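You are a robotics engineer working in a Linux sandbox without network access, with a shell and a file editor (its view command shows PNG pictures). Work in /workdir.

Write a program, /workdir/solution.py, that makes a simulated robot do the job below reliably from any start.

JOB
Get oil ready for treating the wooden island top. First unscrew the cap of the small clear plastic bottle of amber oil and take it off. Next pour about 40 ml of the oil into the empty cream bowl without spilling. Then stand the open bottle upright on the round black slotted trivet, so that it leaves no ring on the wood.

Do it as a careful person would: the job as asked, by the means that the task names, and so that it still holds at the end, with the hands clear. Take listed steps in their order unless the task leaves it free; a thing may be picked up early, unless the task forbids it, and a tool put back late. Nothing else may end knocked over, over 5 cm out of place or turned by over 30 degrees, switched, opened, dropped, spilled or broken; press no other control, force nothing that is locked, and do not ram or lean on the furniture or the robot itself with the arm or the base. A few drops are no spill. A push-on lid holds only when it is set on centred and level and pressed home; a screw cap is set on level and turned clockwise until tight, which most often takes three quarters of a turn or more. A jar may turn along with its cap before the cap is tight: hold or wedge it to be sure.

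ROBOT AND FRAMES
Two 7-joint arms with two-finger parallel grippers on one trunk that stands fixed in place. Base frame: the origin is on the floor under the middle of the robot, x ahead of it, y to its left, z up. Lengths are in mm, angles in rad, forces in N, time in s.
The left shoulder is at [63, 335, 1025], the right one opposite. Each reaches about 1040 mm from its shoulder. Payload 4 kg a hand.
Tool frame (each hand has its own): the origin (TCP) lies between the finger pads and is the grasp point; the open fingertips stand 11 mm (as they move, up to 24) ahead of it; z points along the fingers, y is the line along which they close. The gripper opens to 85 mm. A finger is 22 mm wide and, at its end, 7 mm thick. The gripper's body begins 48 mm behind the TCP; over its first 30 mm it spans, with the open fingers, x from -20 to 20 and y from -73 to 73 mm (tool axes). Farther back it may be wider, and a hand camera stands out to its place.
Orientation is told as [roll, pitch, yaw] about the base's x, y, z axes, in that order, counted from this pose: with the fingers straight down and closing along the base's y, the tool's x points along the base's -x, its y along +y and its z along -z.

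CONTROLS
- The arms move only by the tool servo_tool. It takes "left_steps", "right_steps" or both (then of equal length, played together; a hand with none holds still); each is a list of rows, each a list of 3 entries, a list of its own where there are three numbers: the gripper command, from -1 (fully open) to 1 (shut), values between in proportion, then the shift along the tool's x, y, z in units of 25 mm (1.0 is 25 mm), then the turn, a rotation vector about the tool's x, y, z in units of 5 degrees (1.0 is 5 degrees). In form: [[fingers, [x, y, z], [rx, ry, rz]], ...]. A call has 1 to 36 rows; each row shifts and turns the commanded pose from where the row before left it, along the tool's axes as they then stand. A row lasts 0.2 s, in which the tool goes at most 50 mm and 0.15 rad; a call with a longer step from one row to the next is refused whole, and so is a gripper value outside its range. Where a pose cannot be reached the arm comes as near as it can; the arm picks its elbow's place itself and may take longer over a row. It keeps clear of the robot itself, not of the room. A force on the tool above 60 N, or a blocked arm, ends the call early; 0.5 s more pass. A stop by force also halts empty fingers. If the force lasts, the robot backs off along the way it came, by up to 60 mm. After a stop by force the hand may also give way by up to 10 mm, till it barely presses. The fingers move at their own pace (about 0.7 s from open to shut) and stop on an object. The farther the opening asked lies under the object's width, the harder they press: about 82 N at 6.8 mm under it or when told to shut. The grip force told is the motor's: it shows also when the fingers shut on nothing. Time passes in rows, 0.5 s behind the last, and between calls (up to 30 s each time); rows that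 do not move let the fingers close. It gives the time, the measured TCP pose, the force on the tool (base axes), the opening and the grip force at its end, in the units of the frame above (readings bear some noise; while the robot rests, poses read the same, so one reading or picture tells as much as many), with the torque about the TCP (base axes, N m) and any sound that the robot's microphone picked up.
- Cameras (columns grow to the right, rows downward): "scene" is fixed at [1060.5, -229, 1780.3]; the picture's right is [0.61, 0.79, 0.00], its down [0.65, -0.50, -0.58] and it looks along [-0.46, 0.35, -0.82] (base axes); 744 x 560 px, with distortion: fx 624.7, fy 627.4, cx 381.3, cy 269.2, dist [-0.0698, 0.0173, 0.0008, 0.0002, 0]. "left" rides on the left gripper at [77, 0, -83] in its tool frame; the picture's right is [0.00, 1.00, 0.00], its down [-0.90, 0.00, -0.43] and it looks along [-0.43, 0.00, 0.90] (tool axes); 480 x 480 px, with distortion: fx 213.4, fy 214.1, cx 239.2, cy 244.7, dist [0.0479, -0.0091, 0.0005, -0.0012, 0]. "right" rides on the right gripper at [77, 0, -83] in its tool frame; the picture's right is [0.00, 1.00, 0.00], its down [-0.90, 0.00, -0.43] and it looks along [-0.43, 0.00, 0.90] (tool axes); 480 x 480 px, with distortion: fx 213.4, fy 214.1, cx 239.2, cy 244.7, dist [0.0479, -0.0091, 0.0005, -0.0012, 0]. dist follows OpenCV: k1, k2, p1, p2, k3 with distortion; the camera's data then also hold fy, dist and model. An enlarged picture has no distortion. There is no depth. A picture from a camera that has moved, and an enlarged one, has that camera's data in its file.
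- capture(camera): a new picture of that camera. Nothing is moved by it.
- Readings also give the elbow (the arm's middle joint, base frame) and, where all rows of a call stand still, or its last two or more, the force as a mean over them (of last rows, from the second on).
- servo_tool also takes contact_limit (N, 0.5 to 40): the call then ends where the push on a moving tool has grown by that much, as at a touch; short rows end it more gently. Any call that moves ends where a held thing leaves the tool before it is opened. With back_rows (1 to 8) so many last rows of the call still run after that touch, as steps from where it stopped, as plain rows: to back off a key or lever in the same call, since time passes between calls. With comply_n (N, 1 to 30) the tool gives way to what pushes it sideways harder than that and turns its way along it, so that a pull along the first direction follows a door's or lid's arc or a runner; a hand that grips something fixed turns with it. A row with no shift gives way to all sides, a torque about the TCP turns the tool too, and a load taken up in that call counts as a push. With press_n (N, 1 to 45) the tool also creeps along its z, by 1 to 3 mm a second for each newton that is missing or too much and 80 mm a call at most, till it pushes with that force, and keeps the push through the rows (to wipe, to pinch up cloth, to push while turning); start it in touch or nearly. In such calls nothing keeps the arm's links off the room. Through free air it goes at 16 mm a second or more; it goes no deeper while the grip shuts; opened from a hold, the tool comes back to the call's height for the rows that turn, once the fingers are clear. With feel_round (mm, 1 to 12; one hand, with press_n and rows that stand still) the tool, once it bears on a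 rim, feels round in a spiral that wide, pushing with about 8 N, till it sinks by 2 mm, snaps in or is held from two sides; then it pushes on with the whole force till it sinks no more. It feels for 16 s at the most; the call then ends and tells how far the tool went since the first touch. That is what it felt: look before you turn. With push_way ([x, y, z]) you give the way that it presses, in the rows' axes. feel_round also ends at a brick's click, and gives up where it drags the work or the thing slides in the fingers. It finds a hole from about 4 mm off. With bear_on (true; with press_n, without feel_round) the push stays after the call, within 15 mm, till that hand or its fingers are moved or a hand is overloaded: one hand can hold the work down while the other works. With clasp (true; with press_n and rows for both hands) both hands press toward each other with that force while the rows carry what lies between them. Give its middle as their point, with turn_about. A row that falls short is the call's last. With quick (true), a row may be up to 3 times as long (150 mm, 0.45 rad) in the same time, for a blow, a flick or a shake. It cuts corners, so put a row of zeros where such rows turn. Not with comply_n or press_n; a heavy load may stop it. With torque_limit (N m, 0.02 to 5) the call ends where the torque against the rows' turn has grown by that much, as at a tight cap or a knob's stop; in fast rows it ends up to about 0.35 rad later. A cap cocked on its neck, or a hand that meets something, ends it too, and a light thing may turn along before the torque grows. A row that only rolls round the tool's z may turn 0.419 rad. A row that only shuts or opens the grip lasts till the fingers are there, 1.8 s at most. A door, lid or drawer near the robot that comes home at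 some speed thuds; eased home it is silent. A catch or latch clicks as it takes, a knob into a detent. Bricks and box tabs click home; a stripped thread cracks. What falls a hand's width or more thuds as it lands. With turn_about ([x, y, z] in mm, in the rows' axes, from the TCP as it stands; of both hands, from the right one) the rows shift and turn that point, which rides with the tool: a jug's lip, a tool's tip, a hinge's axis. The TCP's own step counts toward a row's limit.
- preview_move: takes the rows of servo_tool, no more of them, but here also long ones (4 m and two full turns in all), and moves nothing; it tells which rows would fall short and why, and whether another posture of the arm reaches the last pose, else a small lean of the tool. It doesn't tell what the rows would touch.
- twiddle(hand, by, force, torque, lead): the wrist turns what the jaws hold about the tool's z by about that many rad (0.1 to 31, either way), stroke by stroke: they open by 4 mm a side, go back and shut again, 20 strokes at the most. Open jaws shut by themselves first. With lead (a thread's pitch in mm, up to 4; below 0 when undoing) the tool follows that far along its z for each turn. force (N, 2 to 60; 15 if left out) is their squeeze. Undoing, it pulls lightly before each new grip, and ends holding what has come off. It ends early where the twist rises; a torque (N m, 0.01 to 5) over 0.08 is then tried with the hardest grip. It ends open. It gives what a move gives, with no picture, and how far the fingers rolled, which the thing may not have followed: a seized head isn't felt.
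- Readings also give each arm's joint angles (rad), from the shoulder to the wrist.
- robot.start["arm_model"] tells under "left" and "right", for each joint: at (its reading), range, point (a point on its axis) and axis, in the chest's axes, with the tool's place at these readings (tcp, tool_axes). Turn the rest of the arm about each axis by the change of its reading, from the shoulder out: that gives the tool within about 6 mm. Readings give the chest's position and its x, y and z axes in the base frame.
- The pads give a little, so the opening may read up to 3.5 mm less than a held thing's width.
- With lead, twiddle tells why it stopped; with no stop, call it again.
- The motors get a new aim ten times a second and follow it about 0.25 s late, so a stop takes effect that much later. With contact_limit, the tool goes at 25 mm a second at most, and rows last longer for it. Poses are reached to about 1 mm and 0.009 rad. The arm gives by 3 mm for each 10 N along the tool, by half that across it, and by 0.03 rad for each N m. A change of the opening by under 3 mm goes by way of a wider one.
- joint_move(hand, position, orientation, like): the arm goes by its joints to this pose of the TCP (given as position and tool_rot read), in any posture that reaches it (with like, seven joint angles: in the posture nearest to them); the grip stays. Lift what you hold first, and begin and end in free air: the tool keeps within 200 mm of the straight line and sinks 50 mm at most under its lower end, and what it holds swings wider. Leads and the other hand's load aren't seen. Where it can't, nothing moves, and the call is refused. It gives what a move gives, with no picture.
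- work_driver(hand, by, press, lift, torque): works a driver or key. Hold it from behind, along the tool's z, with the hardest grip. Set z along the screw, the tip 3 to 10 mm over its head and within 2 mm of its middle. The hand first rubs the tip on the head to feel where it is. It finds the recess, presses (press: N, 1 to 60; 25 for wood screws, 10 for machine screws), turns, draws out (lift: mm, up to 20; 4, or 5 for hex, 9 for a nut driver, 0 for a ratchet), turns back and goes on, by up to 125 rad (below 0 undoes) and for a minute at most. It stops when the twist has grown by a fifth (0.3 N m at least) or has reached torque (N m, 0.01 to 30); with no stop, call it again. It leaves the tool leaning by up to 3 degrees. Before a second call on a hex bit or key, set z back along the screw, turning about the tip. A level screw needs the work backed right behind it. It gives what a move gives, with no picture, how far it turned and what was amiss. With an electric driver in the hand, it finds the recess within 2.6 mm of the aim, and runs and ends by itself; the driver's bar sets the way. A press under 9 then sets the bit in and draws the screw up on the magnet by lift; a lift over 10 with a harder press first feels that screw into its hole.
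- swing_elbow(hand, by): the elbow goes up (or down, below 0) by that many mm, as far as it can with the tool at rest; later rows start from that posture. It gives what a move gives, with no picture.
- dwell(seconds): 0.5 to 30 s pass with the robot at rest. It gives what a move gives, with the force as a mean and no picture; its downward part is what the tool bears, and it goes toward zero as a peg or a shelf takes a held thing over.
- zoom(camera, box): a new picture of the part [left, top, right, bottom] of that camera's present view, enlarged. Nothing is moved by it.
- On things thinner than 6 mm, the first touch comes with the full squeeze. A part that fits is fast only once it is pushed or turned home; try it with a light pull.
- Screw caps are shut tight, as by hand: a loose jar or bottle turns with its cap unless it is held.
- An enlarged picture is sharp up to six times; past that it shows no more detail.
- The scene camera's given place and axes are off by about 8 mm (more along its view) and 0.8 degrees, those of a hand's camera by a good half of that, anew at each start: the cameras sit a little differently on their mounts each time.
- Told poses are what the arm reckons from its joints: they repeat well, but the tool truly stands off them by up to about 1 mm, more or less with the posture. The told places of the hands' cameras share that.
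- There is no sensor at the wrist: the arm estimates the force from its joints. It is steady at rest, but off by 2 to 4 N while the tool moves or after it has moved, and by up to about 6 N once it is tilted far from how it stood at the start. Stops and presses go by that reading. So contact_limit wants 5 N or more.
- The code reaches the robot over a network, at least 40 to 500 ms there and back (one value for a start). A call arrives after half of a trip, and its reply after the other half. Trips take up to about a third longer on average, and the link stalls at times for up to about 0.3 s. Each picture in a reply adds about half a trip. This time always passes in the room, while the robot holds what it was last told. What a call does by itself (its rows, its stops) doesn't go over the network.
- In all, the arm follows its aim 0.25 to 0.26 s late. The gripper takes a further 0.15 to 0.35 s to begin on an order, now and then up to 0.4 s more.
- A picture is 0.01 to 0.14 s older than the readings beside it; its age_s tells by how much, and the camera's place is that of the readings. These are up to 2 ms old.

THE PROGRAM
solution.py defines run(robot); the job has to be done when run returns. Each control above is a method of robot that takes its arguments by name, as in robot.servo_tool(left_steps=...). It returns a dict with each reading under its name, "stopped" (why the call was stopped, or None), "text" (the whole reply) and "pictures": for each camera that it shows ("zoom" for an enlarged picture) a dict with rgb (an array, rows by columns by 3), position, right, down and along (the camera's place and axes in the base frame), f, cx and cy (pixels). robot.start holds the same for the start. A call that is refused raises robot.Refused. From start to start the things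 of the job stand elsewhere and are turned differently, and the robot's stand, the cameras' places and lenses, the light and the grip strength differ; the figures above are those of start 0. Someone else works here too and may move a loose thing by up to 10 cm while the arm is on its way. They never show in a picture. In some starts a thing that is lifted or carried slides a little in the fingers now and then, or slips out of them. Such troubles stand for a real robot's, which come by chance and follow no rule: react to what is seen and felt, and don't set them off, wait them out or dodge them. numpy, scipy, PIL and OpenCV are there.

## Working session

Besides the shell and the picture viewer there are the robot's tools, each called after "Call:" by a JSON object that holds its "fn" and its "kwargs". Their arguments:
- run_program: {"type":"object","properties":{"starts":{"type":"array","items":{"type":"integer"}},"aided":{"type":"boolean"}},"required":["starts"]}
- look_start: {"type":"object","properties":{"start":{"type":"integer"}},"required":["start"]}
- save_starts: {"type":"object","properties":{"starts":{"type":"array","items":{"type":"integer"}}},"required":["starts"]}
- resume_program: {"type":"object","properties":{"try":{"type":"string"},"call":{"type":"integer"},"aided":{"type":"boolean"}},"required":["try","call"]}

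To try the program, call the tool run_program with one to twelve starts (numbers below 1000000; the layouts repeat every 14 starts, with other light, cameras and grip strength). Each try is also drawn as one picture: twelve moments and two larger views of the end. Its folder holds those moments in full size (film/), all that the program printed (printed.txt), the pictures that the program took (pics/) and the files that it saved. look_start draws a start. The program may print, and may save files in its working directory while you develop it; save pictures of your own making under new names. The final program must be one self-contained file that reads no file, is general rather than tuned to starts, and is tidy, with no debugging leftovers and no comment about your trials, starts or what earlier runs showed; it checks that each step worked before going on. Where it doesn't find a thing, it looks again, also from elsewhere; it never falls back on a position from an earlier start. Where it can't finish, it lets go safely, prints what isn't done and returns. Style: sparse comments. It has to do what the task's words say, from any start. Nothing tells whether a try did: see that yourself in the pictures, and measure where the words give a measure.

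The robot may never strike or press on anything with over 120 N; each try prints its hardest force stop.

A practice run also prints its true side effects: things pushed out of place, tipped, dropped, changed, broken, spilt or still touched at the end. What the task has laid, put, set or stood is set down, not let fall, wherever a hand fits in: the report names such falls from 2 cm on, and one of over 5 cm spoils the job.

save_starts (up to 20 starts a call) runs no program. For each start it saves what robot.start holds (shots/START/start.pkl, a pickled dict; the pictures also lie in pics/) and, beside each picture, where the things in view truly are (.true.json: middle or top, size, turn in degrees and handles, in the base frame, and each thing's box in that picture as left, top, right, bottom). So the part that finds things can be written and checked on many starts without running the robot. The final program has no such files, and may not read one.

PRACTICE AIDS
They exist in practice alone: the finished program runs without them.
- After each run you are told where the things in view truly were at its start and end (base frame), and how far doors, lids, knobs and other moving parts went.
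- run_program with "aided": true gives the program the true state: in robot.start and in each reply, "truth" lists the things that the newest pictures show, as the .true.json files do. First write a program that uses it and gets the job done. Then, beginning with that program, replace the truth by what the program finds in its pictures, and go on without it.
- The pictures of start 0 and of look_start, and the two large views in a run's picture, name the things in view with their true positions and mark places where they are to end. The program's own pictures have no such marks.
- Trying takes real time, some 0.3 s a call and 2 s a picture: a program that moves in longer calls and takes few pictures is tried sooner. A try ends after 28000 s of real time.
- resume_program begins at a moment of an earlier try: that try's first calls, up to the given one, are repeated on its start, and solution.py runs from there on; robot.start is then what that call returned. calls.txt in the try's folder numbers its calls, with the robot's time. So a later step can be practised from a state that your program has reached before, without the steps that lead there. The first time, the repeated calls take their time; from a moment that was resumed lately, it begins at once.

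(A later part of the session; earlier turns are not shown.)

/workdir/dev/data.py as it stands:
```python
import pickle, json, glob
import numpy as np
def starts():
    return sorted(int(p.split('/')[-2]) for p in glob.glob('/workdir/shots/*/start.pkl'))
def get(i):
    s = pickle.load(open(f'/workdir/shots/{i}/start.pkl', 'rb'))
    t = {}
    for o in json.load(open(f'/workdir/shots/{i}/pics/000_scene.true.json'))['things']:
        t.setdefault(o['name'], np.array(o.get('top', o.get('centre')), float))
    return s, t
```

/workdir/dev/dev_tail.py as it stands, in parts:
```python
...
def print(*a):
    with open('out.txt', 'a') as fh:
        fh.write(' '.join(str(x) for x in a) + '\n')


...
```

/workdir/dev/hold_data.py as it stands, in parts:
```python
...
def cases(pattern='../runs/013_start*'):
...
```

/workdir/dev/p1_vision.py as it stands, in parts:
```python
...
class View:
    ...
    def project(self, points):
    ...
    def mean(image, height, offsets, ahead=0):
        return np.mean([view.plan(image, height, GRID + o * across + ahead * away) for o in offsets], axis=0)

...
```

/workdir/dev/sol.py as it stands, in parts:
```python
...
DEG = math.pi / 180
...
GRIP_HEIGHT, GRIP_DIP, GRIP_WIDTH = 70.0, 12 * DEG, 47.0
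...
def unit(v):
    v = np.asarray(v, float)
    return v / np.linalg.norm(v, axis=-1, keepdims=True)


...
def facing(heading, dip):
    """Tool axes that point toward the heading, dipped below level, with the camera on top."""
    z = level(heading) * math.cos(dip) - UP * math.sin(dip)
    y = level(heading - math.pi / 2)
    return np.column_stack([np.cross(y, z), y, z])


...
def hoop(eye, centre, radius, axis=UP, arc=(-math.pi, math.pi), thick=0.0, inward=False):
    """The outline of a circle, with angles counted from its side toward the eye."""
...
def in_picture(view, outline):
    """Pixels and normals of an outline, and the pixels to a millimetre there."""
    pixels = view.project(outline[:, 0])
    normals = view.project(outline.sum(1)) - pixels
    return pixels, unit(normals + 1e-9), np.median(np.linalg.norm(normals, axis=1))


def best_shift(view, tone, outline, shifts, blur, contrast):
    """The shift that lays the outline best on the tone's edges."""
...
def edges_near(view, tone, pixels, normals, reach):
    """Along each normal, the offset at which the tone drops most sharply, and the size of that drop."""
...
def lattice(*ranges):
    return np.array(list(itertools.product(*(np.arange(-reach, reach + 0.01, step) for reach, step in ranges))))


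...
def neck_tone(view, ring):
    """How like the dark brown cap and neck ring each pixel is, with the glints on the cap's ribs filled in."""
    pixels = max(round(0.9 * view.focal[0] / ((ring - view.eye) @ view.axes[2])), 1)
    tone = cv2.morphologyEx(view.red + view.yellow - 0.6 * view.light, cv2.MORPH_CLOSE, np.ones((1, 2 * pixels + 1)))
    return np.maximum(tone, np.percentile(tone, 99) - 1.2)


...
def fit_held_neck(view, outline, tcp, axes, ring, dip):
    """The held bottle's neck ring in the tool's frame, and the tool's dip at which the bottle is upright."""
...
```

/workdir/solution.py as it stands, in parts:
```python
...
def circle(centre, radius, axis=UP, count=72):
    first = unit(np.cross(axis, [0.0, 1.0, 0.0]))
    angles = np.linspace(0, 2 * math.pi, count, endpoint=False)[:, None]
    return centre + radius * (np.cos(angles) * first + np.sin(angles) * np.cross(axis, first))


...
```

```bash
cd /workdir/dev && cat dev_tail.py build.sh try.sh pick.py hold_data.py t_cap.py t_tip.py mont.py; ls /workdir /workdir/runs 2>/dev/null
```

```text
# ---- development logging (not part of the final program)
np.set_printoptions(precision=1, suppress=True, linewidth=170)
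_run = run


class _Spy:
    def __init__(self, robot):
        self._r, self.n, self.last = robot, 0, {}
        self.start, self.Refused = robot.start, robot.Refused
        self._truth(robot.start)

    def _truth(self, reply):
        for o in reply.get('truth') or []:
            if o['name'] in ('block oil bottle', 'prep bowl', 'lid') or o['name'] == 'trivet' and 'top' in o:
                c = np.array(o.get('top', o.get('centre')))
                if o['name'] not in self.last or (o['name'] in ('prep bowl', 'trivet') or self.n < 22) and o['name'] != 'lid' and np.abs(c - self.last[o['name']]).max() > 1.5:
                    print('    [truth]', o['name'], c, o.get('tilt'))
                self.last[o['name']] = c

    def __getattr__(self, name):
        def f(**kw):
            reply = getattr(self._r, name)(**kw)
            self.n += 1
            side = 'left' if 'left_steps' in kw or kw.get('hand') == 'left' else 'right'
            if 'time' in reply and side + '_joint angles' in reply:
                with open('log.txt', 'a') as fh:
                    fh.write('%d %s t=%s %s %s q=%s F=%s w=%s %s | %s\n' % (self.n, name, reply['time'], side, reply[side + '_position'], reply[side + '_joint angles'], reply[side + '_force'], reply[side + '_width'], reply['stopped'], [l for l in reply['text'].split('\n') if 'sound' in l or 'short' in l]))
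            else:
                with open('log.txt', 'a') as fh:
                    fh.write('%d %s %s %s\n' % (self.n, name, kw, [(o['name'], o.get('top', o.get('centre')), o.get('tilt')) for o in reply.get('truth') or [] if o['name'] in ('block oil bottle', 'lid')]))
            self._truth(reply)
            return reply
        return f


def print(*a):
    with open('out.txt', 'a') as fh:
        fh.write(' '.join(str(x) for x in a) + '\n')


def run(robot):
    try:
        _run(_Spy(robot))
    except Exception:
        import traceback, sys
        print(traceback.format_exc()[-700:])
        sys.stdout.write('EXC ' + traceback.format_exc()[-160:])
#!/bin/bash
cd /workdir/dev; cat p[0-9]_*.py > ${1:-sol.py}
#!/bin/bash
cd /workdir/dev; ./build.sh; cat sol.py dev_tail.py > ../solution.py; python3 -m pyflakes ../solution.py 2>/dev/null; python3 -c "import ast;ast.parse(open('../solution.py').read())"
"""pick.py run camera kind -> picture files, with truth from log.txt"""
import sys,glob,re,json
def pictures(run):
    files=sorted(f for f in glob.glob(run+'/pics/*.png') if '/000_' not in f)
    lines=[l for l in open(run+'/log.txt') if l.split()[1] in ('zoom','capture')]
    return list(zip(files,lines))
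def holds(run):
    out=[]
    for f,l in pictures(run):
        m=re.search(r"'box': \[(\d+), (\d+), (\d+), (\d+)\]",l)
        if m and int(m[3])-int(m[1])>240 and abs(int(m[1])+int(m[3])-480)<30: out.append((f,l))
    return out
if __name__=='__main__':
    for r in sys.argv[1:]:
        print(' '.join(f for f,l in holds(r)))
from sol import *
from data import get
import pick, cam, glob, pickle
def cases(pattern='../runs/013_start*'):
    for run in sorted(glob.glob(pattern)):
        i=int(run.split('start')[1]); s,_=get(i); cal={}; mount={}
        for side in ('left','right'):
            v=View(s['pictures'][side]); tcp=np.array(s[side+'_position']); axes=Rotation.from_euler('xyz',s[side+'_tool_rot']).as_matrix()@FINGERS_DOWN
            cal[side]=camera_error(v,tcp,axes); mount[side]=((v.eye-tcp)@axes, v.axes@axes)
        for f,l in pick.holds(run):
            t=dict((a,(np.array(b),c)) for a,b,c in eval(l[l.index(']}')+2:]))
            side='left' if "'left'" in l else 'right'
            p=cam.load(f); v=View(p); axes=v.axes.T@mount[side][1]; tcp=v.eye-axes@mount[side][0]; v.eye+=axes@cal[side]
            capped='lid' in t and abs(np.linalg.norm(t['lid'][0]-t['block oil bottle'][0])-69)<3
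            c,tilt=t['block oil bottle']
            if capped:
                a=(t['lid'][0]-c)@axes; dip=math.atan2(-a[2],a[0])
            else:
                ds=np.arange(4,30,0.1)*DEG; tl=np.array([math.acos(min((axes@facing(0,d)[2])[2],1))/DEG for d in ds]); dip=ds[np.argmin(abs(tl-tilt)+0.02*abs(ds/DEG-13))]
            ring=(c-tcp)@axes+(RING_HEIGHT-74)*facing(0,dip)[2]
            yield i,f,p,v,tcp,axes,capped,ring,dip
from sol import *
from data import get
import pick, cam, glob, re, sys, time
np.set_printoptions(precision=1,suppress=True,linewidth=200)
rng=np.random.default_rng(0)
E=[];H=[]
for run in sorted(glob.glob('../runs/013_start*')):
    i=int(run.split('start')[1]); s,_=get(i); cal={}; mount={}
    for side in ('left','right'):
        v=View(s['pictures'][side]); tcp=np.array(s[side+'_position']); axes=Rotation.from_euler('xyz',s[side+'_tool_rot']).as_matrix()@FINGERS_DOWN
        cal[side]=camera_error(v,tcp,axes); mount[side]=((v.eye-tcp)@axes, v.axes@axes)
    row=[]; holds=dict(pick.holds(run)); hrow=[]
    for f,l in pick.pictures(run):
        if 'zoom' not in f: continue
        t=dict((a,(np.array(b),c)) for a,b,c in eval(l[l.index(']}')+2:]))
        side='left' if "'left'" in l else 'right'
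        p=cam.load(f); v=View(p); axes=v.axes.T@mount[side][1]; tcp=v.eye-axes@mount[side][0]; v.eye+=axes@cal[side]
        if f in holds:
            capped='lid' in t and abs(np.linalg.norm(t['lid'][0]-t['block oil bottle'][0])-69)<3
            t0=time.time()
            ring,dip,share=fit_held_neck(v,cap_outline if capped else ring_outline,tcp,axes,61.3*facing(0,GRIP_DIP)[2],GRIP_DIP)
            ax=axes@facing(0,dip)[2]; c=tcp+axes@ring-(RING_HEIGHT-74)*ax
            e=(c-t['block oil bottle'][0])@axes; tilt=math.acos(min(ax[2],1))/DEG
            hrow.append('%s%s d%.0f t%.0f/%d %.2f'%('C' if capped else 'R',e.round().astype(int),dip/DEG,tilt,t['block oil bottle'][1],share)); H.append([capped,*e,share])
        elif 'lid' in t and abs(t['lid'][0][2]-1058)<1.5 and int(l.split()[0])<45:
            true=at_height(t['lid'][0],0)
            foot,share=fit_neck(v,cap_outline,true+[*rng.uniform(-9,9,2),0],15)
            e=turn(UP,-bearing(v.axes[2]))@(foot-true); E.append([*e,share])
            if abs(e).max()>3.5 or share<0.6: print(f,e,share)
    if hrow: print(i,' | '.join(hrow))
E=np.array(E);H=np.array(H); print(len(E),E.mean(0),E.std(0),E[:,3].min(), time.time()-t0)
for k in (0,1): print(H[H[:,0]==k].mean(0),H[H[:,0]==k].std(0))
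from sol import *
from data import *
import sys, pick, cam, glob
np.set_printoptions(precision=1,suppress=True,linewidth=200)
def finger_outline(eye, tcp, axes, a=11.0, half=42.6):
    rows=[]
    corners=np.array([[-a,half,-22],[-a,half,11],[a,half,11],[a,half,-22]])
    for way in (-1,1):
        c=tcp+(corners*[1,way,1])@axes.T
        for p,q in zip(c,c[1:]):
            points=np.linspace(p,q,26)[2:-2]
            rows.append(np.stack([points,way*unit(np.cross(eye-points,q-p))],axis=1))
    return np.vstack(rows)
out=[];cal={}
A=float(sys.argv[1])
for i in starts():
  for side in ('left','right'):
    s,t=get(i); p=s['pictures'][side]; v=View(p)
    tcp=np.array(s[side+'_position']); axes=Rotation.from_euler('xyz',s[side+'_tool_rot']).as_matrix()@FINGERS_DOWN
    o=finger_outline(v.eye,tcp,axes,A)
    sh=best_shift(v,-v.light,o,lattice((14,2),(14,2),(28,2))@v.axes,0.8,0.15)
    n,q=fit_outline(v,-v.light,lambda n:finger_outline(v.eye,tcp+n[:3],axes,n[3]),[*sh,A],[3,3,3,float(sys.argv[2])],2.0,0.12)
    out.append([*(v.axes@n[:3]),n[3],q*100]); cal[i,side]=v.axes@n[:3]
out=np.array(out); print('mean',out.mean(0),'sd',out.std(0),'min',out.min(0),'max',out.max(0))
res=[]
for run in sorted(glob.glob('../runs/013_start*')):
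    i=int(run.split('start')[1]); row=[]
    for f,l in pick.pictures(run):
        if 'zoom' not in f or int(l.split()[0])>45: continue
        t=dict((a,np.array(b)) for a,b,c in eval(l[l.index(']}')+2:]))
        if 'lid' not in t or abs(t['lid'][2]-1058)>1.5: continue
        p=cam.load(f); v=View(p); v.eye-=cal[i,'left' if "'left'" in l else 'right']@v.axes
        true=at_height(t['lid'],0)
        foot,share=fit_neck(v,cap_outline,true,10)
        h=bearing(v.axes[2]); e=turn(UP,-h)@(foot-true); res.append(e)
        row.append('%d:%s %.2f'%(np.linalg.norm(v.eye-t['lid']),e,share))
        if len(row)>=4: break
    if len(sys.argv)>3: print(run[-7:],' | '.join(row))
print('cap err',np.mean(res,0),np.std(res,0))
import sys, glob
from PIL import Image, ImageDraw
def mont(files, out, cols=4, w=480):
    ims=[Image.open(f).convert('RGB') for f in files]
    ims=[i.resize((w,int(i.height*w/i.width)),Image.LANCZOS) for i in ims]
    h=max(i.height for i in ims)
    rows=(len(ims)+cols-1)//cols
    W=Image.new('RGB',(w*min(cols,len(ims)),h*rows))
    for k,(i,f) in enumerate(zip(ims,files)):
        ImageDraw.Draw(i).text((3,3),f.split('/')[-1],fill=(255,0,255))
        W.paste(i,((k%cols)*w,(k//cols)*h))
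    W.save(out)
if __name__=='__main__':
    mont(sys.argv[4:],sys.argv[1],int(sys.argv[2]),int(sys.argv[3]))
/workdir:
dev
pics
runs
shots
solution.py
start0

/workdir/runs:
002_start0
003_start0
004_start0
005_start0
006_start0
007_start0
008_start0
009_start0
012_start0
013_start1
013_start10
013_start11
013_start13
013_start2
013_start3
013_start4
013_start5
013_start6
013_start7
013_start8
013_start9
```

View /tmp/a.png

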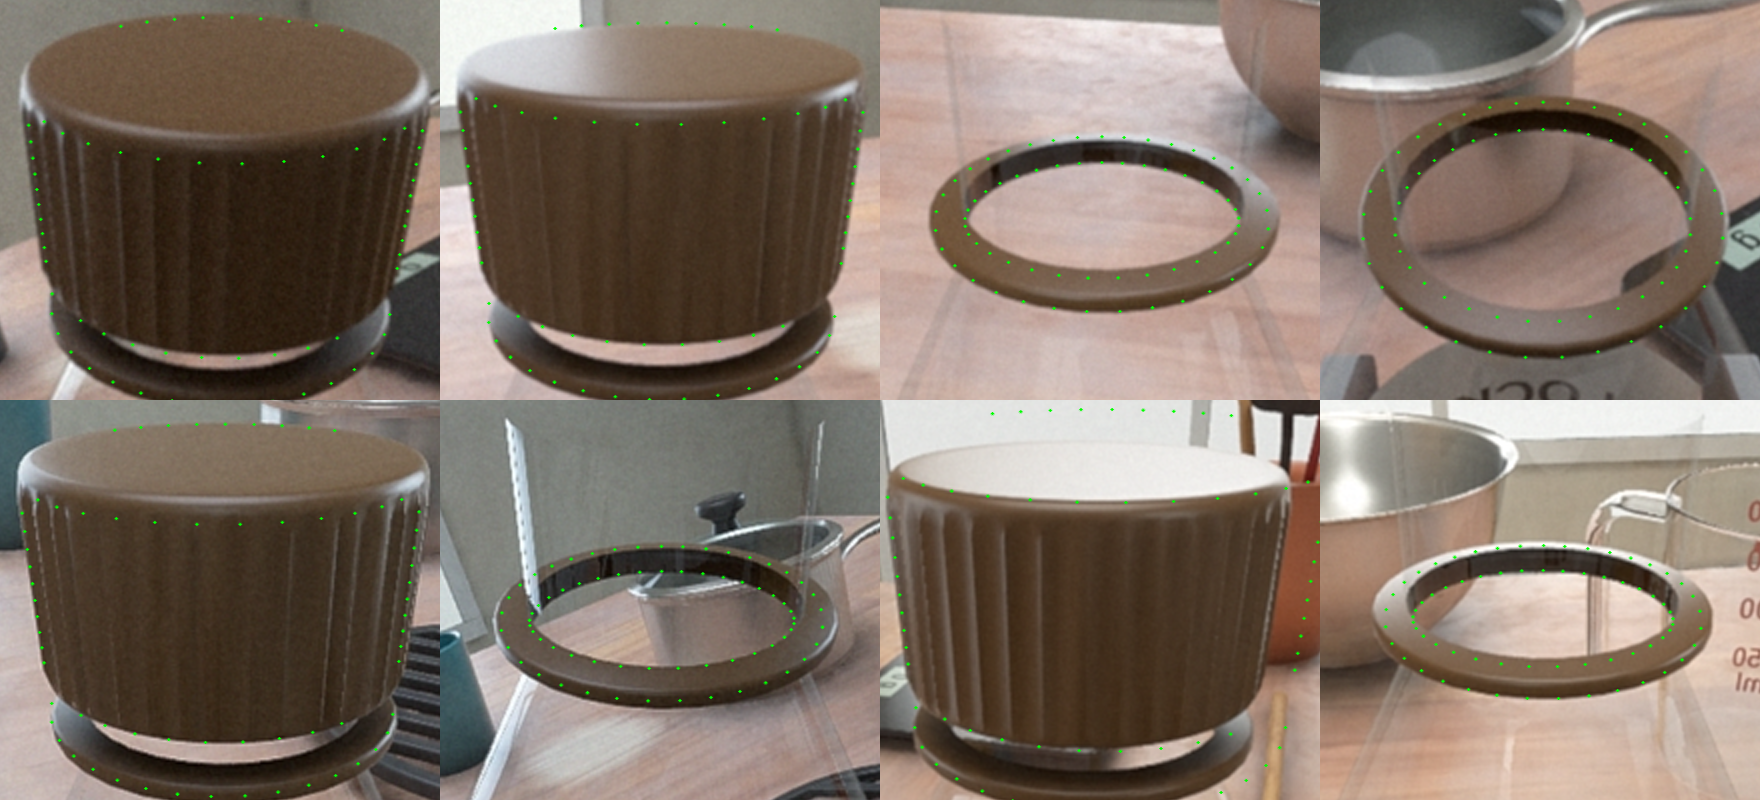

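```bash
cd /workdir/dev && ./build.sh && python3 - <<'E'
from hold_data import *
np.set_printoptions(precision=1,suppress=True,linewidth=200)
last=None
for i,f,p,v,tcp,axes,capped,ring,dip in cases():
    r,d,s=fit_held_neck(v,cap_outline if capped else ring_outline,tcp,axes,61.3*facing(0,GRIP_DIP)[2],GRIP_DIP)
    L=ring[0]/math.cos(dip); zc=ring[2]+L*math.sin(dip)
    print(i,f[-16:],'C' if capped else 'R','true',ring,'%.1f'%(dip/DEG),'L %.1f zc %.1f'%(L,zc),'fit',r,'%.1f %.2f'%(d/DEG,s))
E
```

```text
11 ics/016_zoom.png C true [60.9  0.9 -4.6] 11.3 L 62.1 zc 7.5 fit [58.7 -0.9 -6.7] 5.5 0.78
11 ics/018_zoom.png C true [30.9  0.4 -1.4] 12.1 L 31.6 zc 5.2 fit [28.6  0.9  0.7] 19.4 0.69
13 ics/016_zoom.png C true [ 60.8  -0.4 -10. ] 12.4 L 62.2 zc 3.3 fit [59.1  0.4 -8.8] 10.4 0.77
13 ics/018_zoom.png C true [60.9 -0.  -9.6] 12.4 L 62.3 zc 3.8 fit [59.   0.5 -8.9] 10.2 0.76
13 ics/021_zoom.png C true [60.6 -0.9 -9.5] 12.5 L 62.1 zc 3.8 fit [58.5  0.5 -9.5] 7.5 0.78
13 ics/023_zoom.png C true [ 53.9  -0.5 -12.3] 13.5 L 55.4 zc 0.6 fit [ 52.8   0.7 -10.9] 11.8 0.78
13 ics/026_zoom.png C true [ 54.8  -0.4 -12.6] 13.7 L 56.4 zc 0.7 fit [ 52.8   0.7 -10.9] 11.9 0.63
13 ics/031_zoom.png R true [ 53.9  -0.4 -13.3] 14.4 L 55.6 zc 0.6 fit [ 54.6   1.8 -18.1] 6.8 0.64
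3 ics/016_zoom.png C true [ 57.4   1.7 -23.5] 11.9 L 58.7 zc -11.3 fit [ 54.1   0.4 -23.3] 2.5 0.77
3 ics/018_zoom.png C true [ 56.7   1.6 -23.5] 12.0 L 58.0 zc -11.5 fit [ 54.1   0.4 -23.3] 2.5 0.78
3 ics/021_zoom.png C true [ 57.4   1.3 -23.8] 12.0 L 58.7 zc -11.6 fit [ 54.1   0.4 -23.2] 2.6 0.81
3 ics/023_zoom.png C true [ 51.6   0.9 -24.7] 12.8 L 52.9 zc -13.0 fit [ 48.8   0.6 -24.7] 8.6 0.70
3 ics/026_zoom.png C true [ 51.6   0.8 -24.7] 12.8 L 52.9 zc -12.9 fit [ 48.8   0.6 -24.6] 8.8 0.70
3 ics/031_zoom.png C true [ 51.7   0.7 -24.6] 12.8 L 53.0 zc -12.8 fit [ 48.9   0.6 -24.3] 8.3 0.70
3 ics/051_zoom.png C true [ 51.3   1.2 -24.5] 12.7 L 52.6 zc -13.0 fit [ 49.6   0.8 -25.2] 10.3 0.72
3 ics/054_zoom.png C true [ 46.7  -0.2 -27.9] 16.5 L 48.7 zc -14.1 fit [ 44.5   0.6 -27.8] 15.1 0.81
3 ics/109_zoom.png C true [ 46.9  -0.4 -28. ] 16.9 L 49.0 zc -13.7 fit [ 42.4   1.7 -24.8] 13.6 0.58
3 ics/120_zoom.png C true [ 44.8   1.5 -29.9] 17.6 L 47.0 zc -15.7 fit [ 43.8   0.7 -30.7] 14.1 0.75
7 ics/040_zoom.png C true [ 58.3  -1.2 -13.2] 11.5 L 59.5 zc -1.3 fit [ 56.4   0.1 -13.5] 6.3 0.74
7 ics/042_zoom.png C true [ 58.1  -1.7 -13.3] 11.5 L 59.2 zc -1.5 fit [ 56.4   0.1 -13.5] 6.1 0.78
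7 ics/044_zoom.png C true [ 58.8  -0.7 -13.3] 11.5 L 60.0 zc -1.3 fit [ 57.2   0.1 -12.9] 10.3 0.76
7 ics/047_zoom.png C true [ 58.3  -0.9 -13.2] 12.0 L 59.6 zc -0.8 fit [ 55.5  -0.2 -12.2] 4.7 0.66
7 ics/049_zoom.png C true [ 58.4  -1.4 -12.7] 10.9 L 59.5 zc -1.5 fit [ 55.5  -0.2 -12.2] 4.5 0.68
7 ics/055_zoom.png R true [ 58.6  -1.6 -13.5] 11.8 L 59.9 zc -1.3 fit [55.5  0.  -9.7] 11.5 0.66
7 ics/075_zoom.png R true [ 57.7  -1.4 -15.7] 12.7 L 59.1 zc -2.7 fit [ 54.4   0.1 -10.2] 12.9 0.61
7 ics/078_zoom.png R true [ 53.2  -1.3 -17.8] 15.7 L 55.2 zc -2.9 fit [ 51.4   0.4 -15.4] 16.9 0.72
7 ics/123_zoom.png R true [ 53.1  -1.5 -18.6] 16.7 L 55.4 zc -2.7 fit [ 52.3   0.4 -16.4] 14.1 0.71
7 ics/135_zoom.png R true [ 51.4  -1.1 -21.8] 20.0 L 54.6 zc -3.1 fit [ 48.    0.2 -20.2] 18.1 0.61
8 ics/016_zoom.png C true [ 58.3  -1.4 -13.5] 12.1 L 59.6 zc -1.0 fit [ 56.5   0.1 -13.6] 4.1 0.77
8 ics/018_zoom.png C true [ 58.9  -1.3 -13.2] 12.1 L 60.2 zc -0.6 fit [ 58.    0.3 -13.1] 10.8 0.76
8 ics/021_zoom.png C true [ 58.1  -1.6 -13.4] 12.1 L 59.5 zc -1.0 fit [ 56.5   0.1 -13.5] 4.1 0.78
8 ics/023_zoom.png C true [ 58.4  -1.9 -13.3] 12.3 L 59.8 zc -0.6 fit [ 57.9   0.3 -12.5] 11.1 0.81
8 ics/026_zoom.png C true [ 58.4  -1.7 -13.4] 12.3 L 59.8 zc -0.6 fit [ 57.9   0.3 -12.5] 11.1 0.74
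8 ics/031_zoom.png R true [ 58.3  -1.9 -12.6] 11.4 L 59.5 zc -0.9 fit [ 58.6   1.8 -17.8] 8.1 0.69
8 ics/051_zoom.png R true [ 58.4  -1.4 -13.7] 11.8 L 59.7 zc -1.5 fit [ 58.4   1.5 -17.8] 7.1 0.64
8 ics/054_zoom.png R true [ 56.7  -1.2 -13.5] 11.8 L 58.0 zc -1.6 fit [ 58.4  -0.6 -16.5] 8.4 0.66
8 ics/083_zoom.png R true [ 56.8  -0.7 -13.4] 11.8 L 58.0 zc -1.6 fit [ 57.7  -0.  -13.5] 9.0 0.66
8 ics/096_zoom.png R true [ 58.8  -0.9 -13.2] 12.0 L 60.1 zc -0.7 fit [55.9  0.3 -7.9] 12.6 0.69
9 ics/016_zoom.png C true [61.7  0.9 -7.1] 12.4 L 63.1 zc 6.5 fit [59.4  0.7 -7.5] 9.4 0.64
9 ics/018_zoom.png C true [61.9  0.6 -7.1] 11.6 L 63.2 zc 5.6 fit [56.3  1.1 -3.6] 1.3 0.66
9 ics/020_zoom.png C true [62.3  0.7 -7.3] 12.4 L 63.8 zc 6.4 fit [ 61.1   1.5 -11.5] 12.1 0.57
9 ics/023_zoom.png C true [62.2  0.8 -7.4] 12.0 L 63.6 zc 5.8 fit [59.7  0.7 -7.6] 10.1 0.83
9 ics/025_zoom.png C true [62.2  1.1 -7.3] 12.0 L 63.6 zc 5.9 fit [59.7  0.7 -7.5] 10.2 0.84
9 ics/030_zoom.png R true [62.5  1.  -7.8] 12.6 L 64.0 zc 6.2 fit [57.7  0.5 -0.6] 11.2 0.69
9 ics/049_zoom.png R true [61.5  1.  -7.7] 12.5 L 63.0 zc 6.0 fit [57.   1.2  1.6] 12.3 0.69
9 ics/052_zoom.png R true [61.8 -0.1 -8.3] 11.9 L 63.1 zc 4.7 fit [58.7  0.7 -4.9] 10.1 0.81
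9 ics/073_zoom.png R true [61.5 -0.3 -8.6] 12.7 L 63.1 zc 5.3 fit [58.9  0.6 -5.6] 9.9 0.75
9 ics/084_zoom.png R true [62.1  0.8 -7.3] 12.2 L 63.5 zc 6.2 fit [57.7  0.5 -0.7] 11.2 0.69
```

```bash
cd /workdir/dev && cat > t_ringcal.py <<'E'
from hold_data import *
from scipy.optimize import least_squares
np.set_printoptions(precision=2,suppress=True,linewidth=200)
C=[c for c in cases() if not c[6]]
def ring_model(eye, ring, axis, s):
    # outer near, outer far, inner near, inner far: (radius, height)
    return np.vstack([hoop(eye, ring+s[1]*axis, s[0], axis, (-1.5,1.5)), hoop(eye, ring+s[3]*axis, s[2], axis, (1.65,4.65)),
                      hoop(eye, ring+s[5]*axis, s[4], axis, (-1.3,1.3), inward=True), hoop(eye, ring+s[7]*axis, s[6], axis, (1.85,4.45), inward=True)])
s=np.array([15,-0.7,15,0.3,12.2,1.3,12.2,-1.2]); P=np.zeros((len(C),4))
def out(k,s,p):
    i,f,pic,v,tcp,axes,capped,ring,dip=C[k]
    return ring_model(v.eye,tcp+axes@(ring+p[:3]),axes@facing(0,dip+p[3]*DEG)[2],s)
tones=[neck_tone(c[3],c[4]+c[5]@c[7]) for c in C]
for reach in (2.0,1.5,1.0,0.8):
    T=[]
    for k,c in enumerate(C):
        px,n,sc=in_picture(c[3],out(k,s,P[k])); o,d=edges_near(c[3],tones[k],px,n,reach*sc); T.append((px+o[:,None]*n,n,d>0.1,sc))
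    def res(x):
        r=[]
        for k,c in enumerate(C):
            p=x[8+4*k:12+4*k]; q,n,ok,sc=T[k]
            r.append((((c[3].project(out(k,x[:8],p)[:,0])-q)*n).sum(1)/sc/0.2)[ok]); r.append(p/[0.7,0.7,0.7,0.7])
        return np.concatenate(r)
    x=least_squares(res,np.r_[s,P.ravel()],loss='cauchy').x; s=x[:8]; P=x[8:].reshape(-1,4); print(s)
print(P)
import cv2
ims=[]
for k,c in enumerate(C):
    im=c[2]['rgb'].copy(); px=c[3].project(out(k,s,P[k])[:,0]); m=px.mean(0).astype(int)
    big=cv2.resize(im,None,fx=2,fy=2)
    for u in px: cv2.circle(big,(int(2*u[0]+.5),int(2*u[1]+.5)),1,(0,255,0),-1)
    ims.append(cv2.getRectSubPix(big,(400,280),(float(2*m[0]),float(2*m[1]))))
while len(ims)%4: ims.append(ims[0]*0)
cv2.imwrite('/tmp/a.png',np.vstack([np.hstack(ims[k:k+4]) for k in range(0,len(ims),4)])[...,::-1])
E
python3 t_ringcal.py
```

```text
[14.45 -1.77 14.6  -0.88 11.78  0.16 11.57 -2.12]
[14.58 -2.05 14.77 -1.09 11.94 -0.13 11.86 -2.42]
[14.54 -2.   14.75 -1.01 11.93 -0.09 11.84 -2.36]
[14.54 -1.92 14.67 -0.8  11.93 -0.   11.77 -2.22]
[[-0.    0.92  1.15 -0.79]
 [-0.83  1.78  0.18  0.02]
 [-0.3   1.63  0.15 -0.45]
 [ 0.84  1.5  -1.04  1.05]
 [ 0.92  1.74 -0.23  0.17]
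 [-0.8   1.36 -0.65  1.16]
 [ 0.35  2.24 -0.58  0.61]
 [ 0.33  1.71 -0.25 -0.37]
 [ 1.99  1.44 -0.13  0.16]
 [ 1.87  1.01  0.02  0.27]
 [-0.17  1.26 -0.17 -0.27]
 [-2.24 -0.52  0.41 -0.78]
 [ 0.72 -0.36 -2.    6.64]
 [-1.38  0.55  0.45 -0.04]
 [-1.1   0.78  0.72 -0.74]
 [-1.52 -0.78  2.44 -3.17]]
```

View /tmp/a.png

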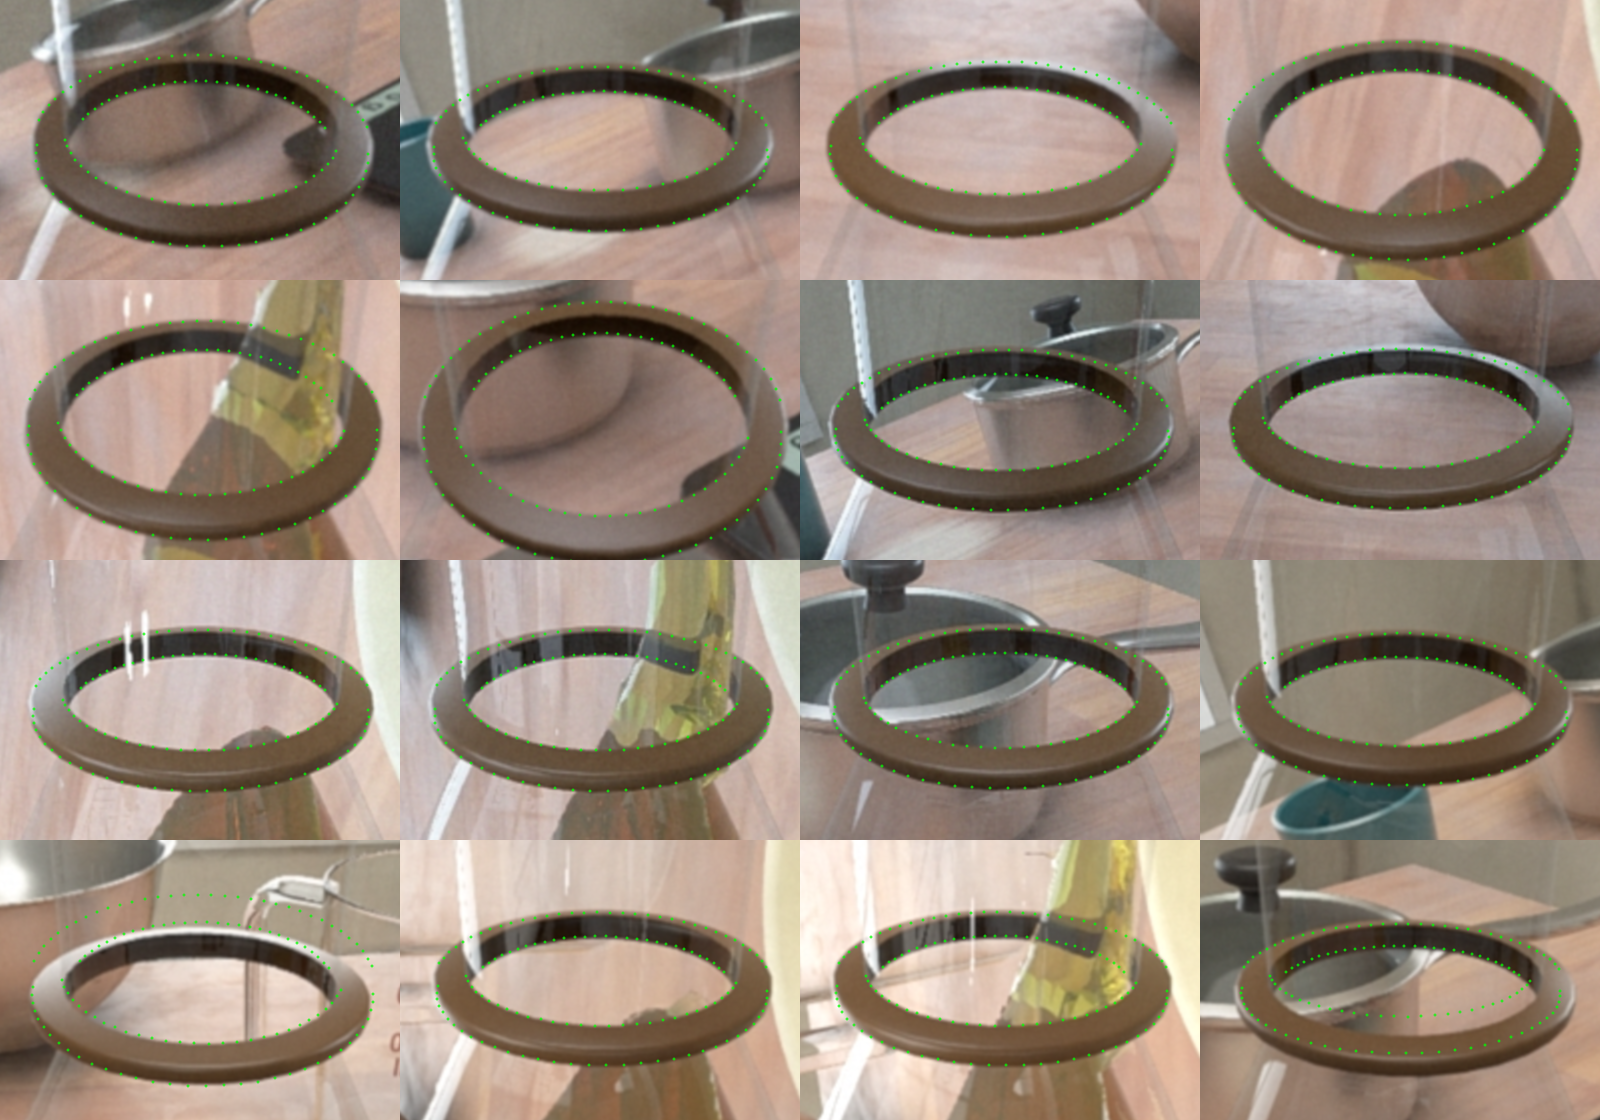

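```bash
cd /workdir/dev && cat > t_capcal.py <<'E'
from hold_data import *
from scipy.optimize import least_squares
np.set_printoptions(precision=2,suppress=True,linewidth=200)
C=[c for c in cases() if c[6] and (c[0],c[1][-12:-9]) in [(11,'016'),(11,'018'),(13,'016'),(13,'021'),(13,'023'),(3,'016'),(3,'023'),(3,'054'),(3,'120'),(7,'040'),(7,'047'),(8,'016'),(8,'023'),(9,'016'),(9,'020'),(9,'023')]]
def model(eye, ring, axis, s):
    across = np.cross(axis, eye - ring)
    side, lean = unit(across), s[0] / np.linalg.norm(across)
    normals = [lean * np.cross(side, axis) + way * math.sqrt(1 - lean ** 2) * side for way in (-1, 1)]
    flanks = [[ring + s[0] * normal + height * axis, normal] for normal in normals for height in np.linspace(5, 17, 20)]
    return np.vstack([flanks, hoop(eye, ring-1.9*axis, 14.6, axis, (-1.5,1.5)),
       hoop(eye, ring+s[1]*axis, s[2], axis, (-0.8,0.8)),
       hoop(eye, ring+s[3]*axis, s[4], axis, (-1.0,1.0), inward=True),
       hoop(eye, ring+s[5]*axis, s[6], axis, (2.3,4.0))])
s=np.array([14.9,3.4,14.7,19.2,14.3,19.3,14]); s0=s.copy(); P=np.zeros((len(C),4))
def out(k,s,p):
    i,f,pic,v,tcp,axes,capped,ring,dip=C[k]
    return model(v.eye,tcp+axes@(ring+p[:3]),axes@facing(0,dip+p[3]*DEG)[2],s)
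tones=[neck_tone(c[3],c[4]+c[5]@c[7]) for c in C]
for k,c in enumerate(C):
    P[k,:3]=best_shift(c[3],tones[k],out(k,s,P[k]),lattice((3,0.5),(3,0.5),(2,1))@c[5].T,0.5,0.2)@c[5]
for reach in (1.5,1.2,1.0,0.8):
    T=[]
    for k,c in enumerate(C):
        px,n,sc=in_picture(c[3],out(k,s,P[k])); o,d=edges_near(c[3],tones[k],px,n,reach*sc); T.append((px+o[:,None]*n,n,d>0.1,sc))
    def res(x):
        r=[(x[:7]-s0)/[1,1,.2,1,.2,1,.2]]
        for k,c in enumerate(C):
            p=x[7+4*k:11+4*k]; q,n,ok,sc=T[k]
            r.append((((c[3].project(out(k,x[:7],p)[:,0])-q)*n).sum(1)/sc/0.2)[ok]); r.append(p/[1.5,1.5,0.7,0.4])
        return np.concatenate(r)
    x=least_squares(res,np.r_[s,P.ravel()],loss='cauchy').x; s=x[:7]; P=x[7:].reshape(-1,4); print(s)
print(P.mean(0),P.std(0))
ims=[]
for k,c in enumerate(C):
    im=c[2]['rgb'].copy(); px=c[3].project(out(k,s,P[k])[:,0]); m=px.mean(0).astype(int)
    big=cv2.resize(im,None,fx=1.5,fy=1.5)
    for u in px: cv2.circle(big,(int(1.5*u[0]+.25),int(1.5*u[1]+.25)),1,(0,255,0),-1)
    ims.append(cv2.getRectSubPix(big,(340,300),(float(1.5*m[0]),float(1.5*m[1]))))
while len(ims)%4: ims.append(ims[0]*0)
cv2.imwrite('/tmp/a.png',np.vstack([np.hstack(ims[k:k+4]) for k in range(0,len(ims),4)])[...,::-1])
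E
python3 t_capcal.py
```

```text
[14.86  3.38 14.75 18.81 14.7  18.96 14.56]
[14.85  3.27 14.59 18.85 15.03 18.94 14.22]
[14.84  3.19 14.48 18.83 15.01 18.91 14.13]
[14.82  3.16 14.44 18.83 15.08 18.84 14.13]
[-0.83  0.4   0.24  0.01] [0.63 1.02 0.7  0.56]
```

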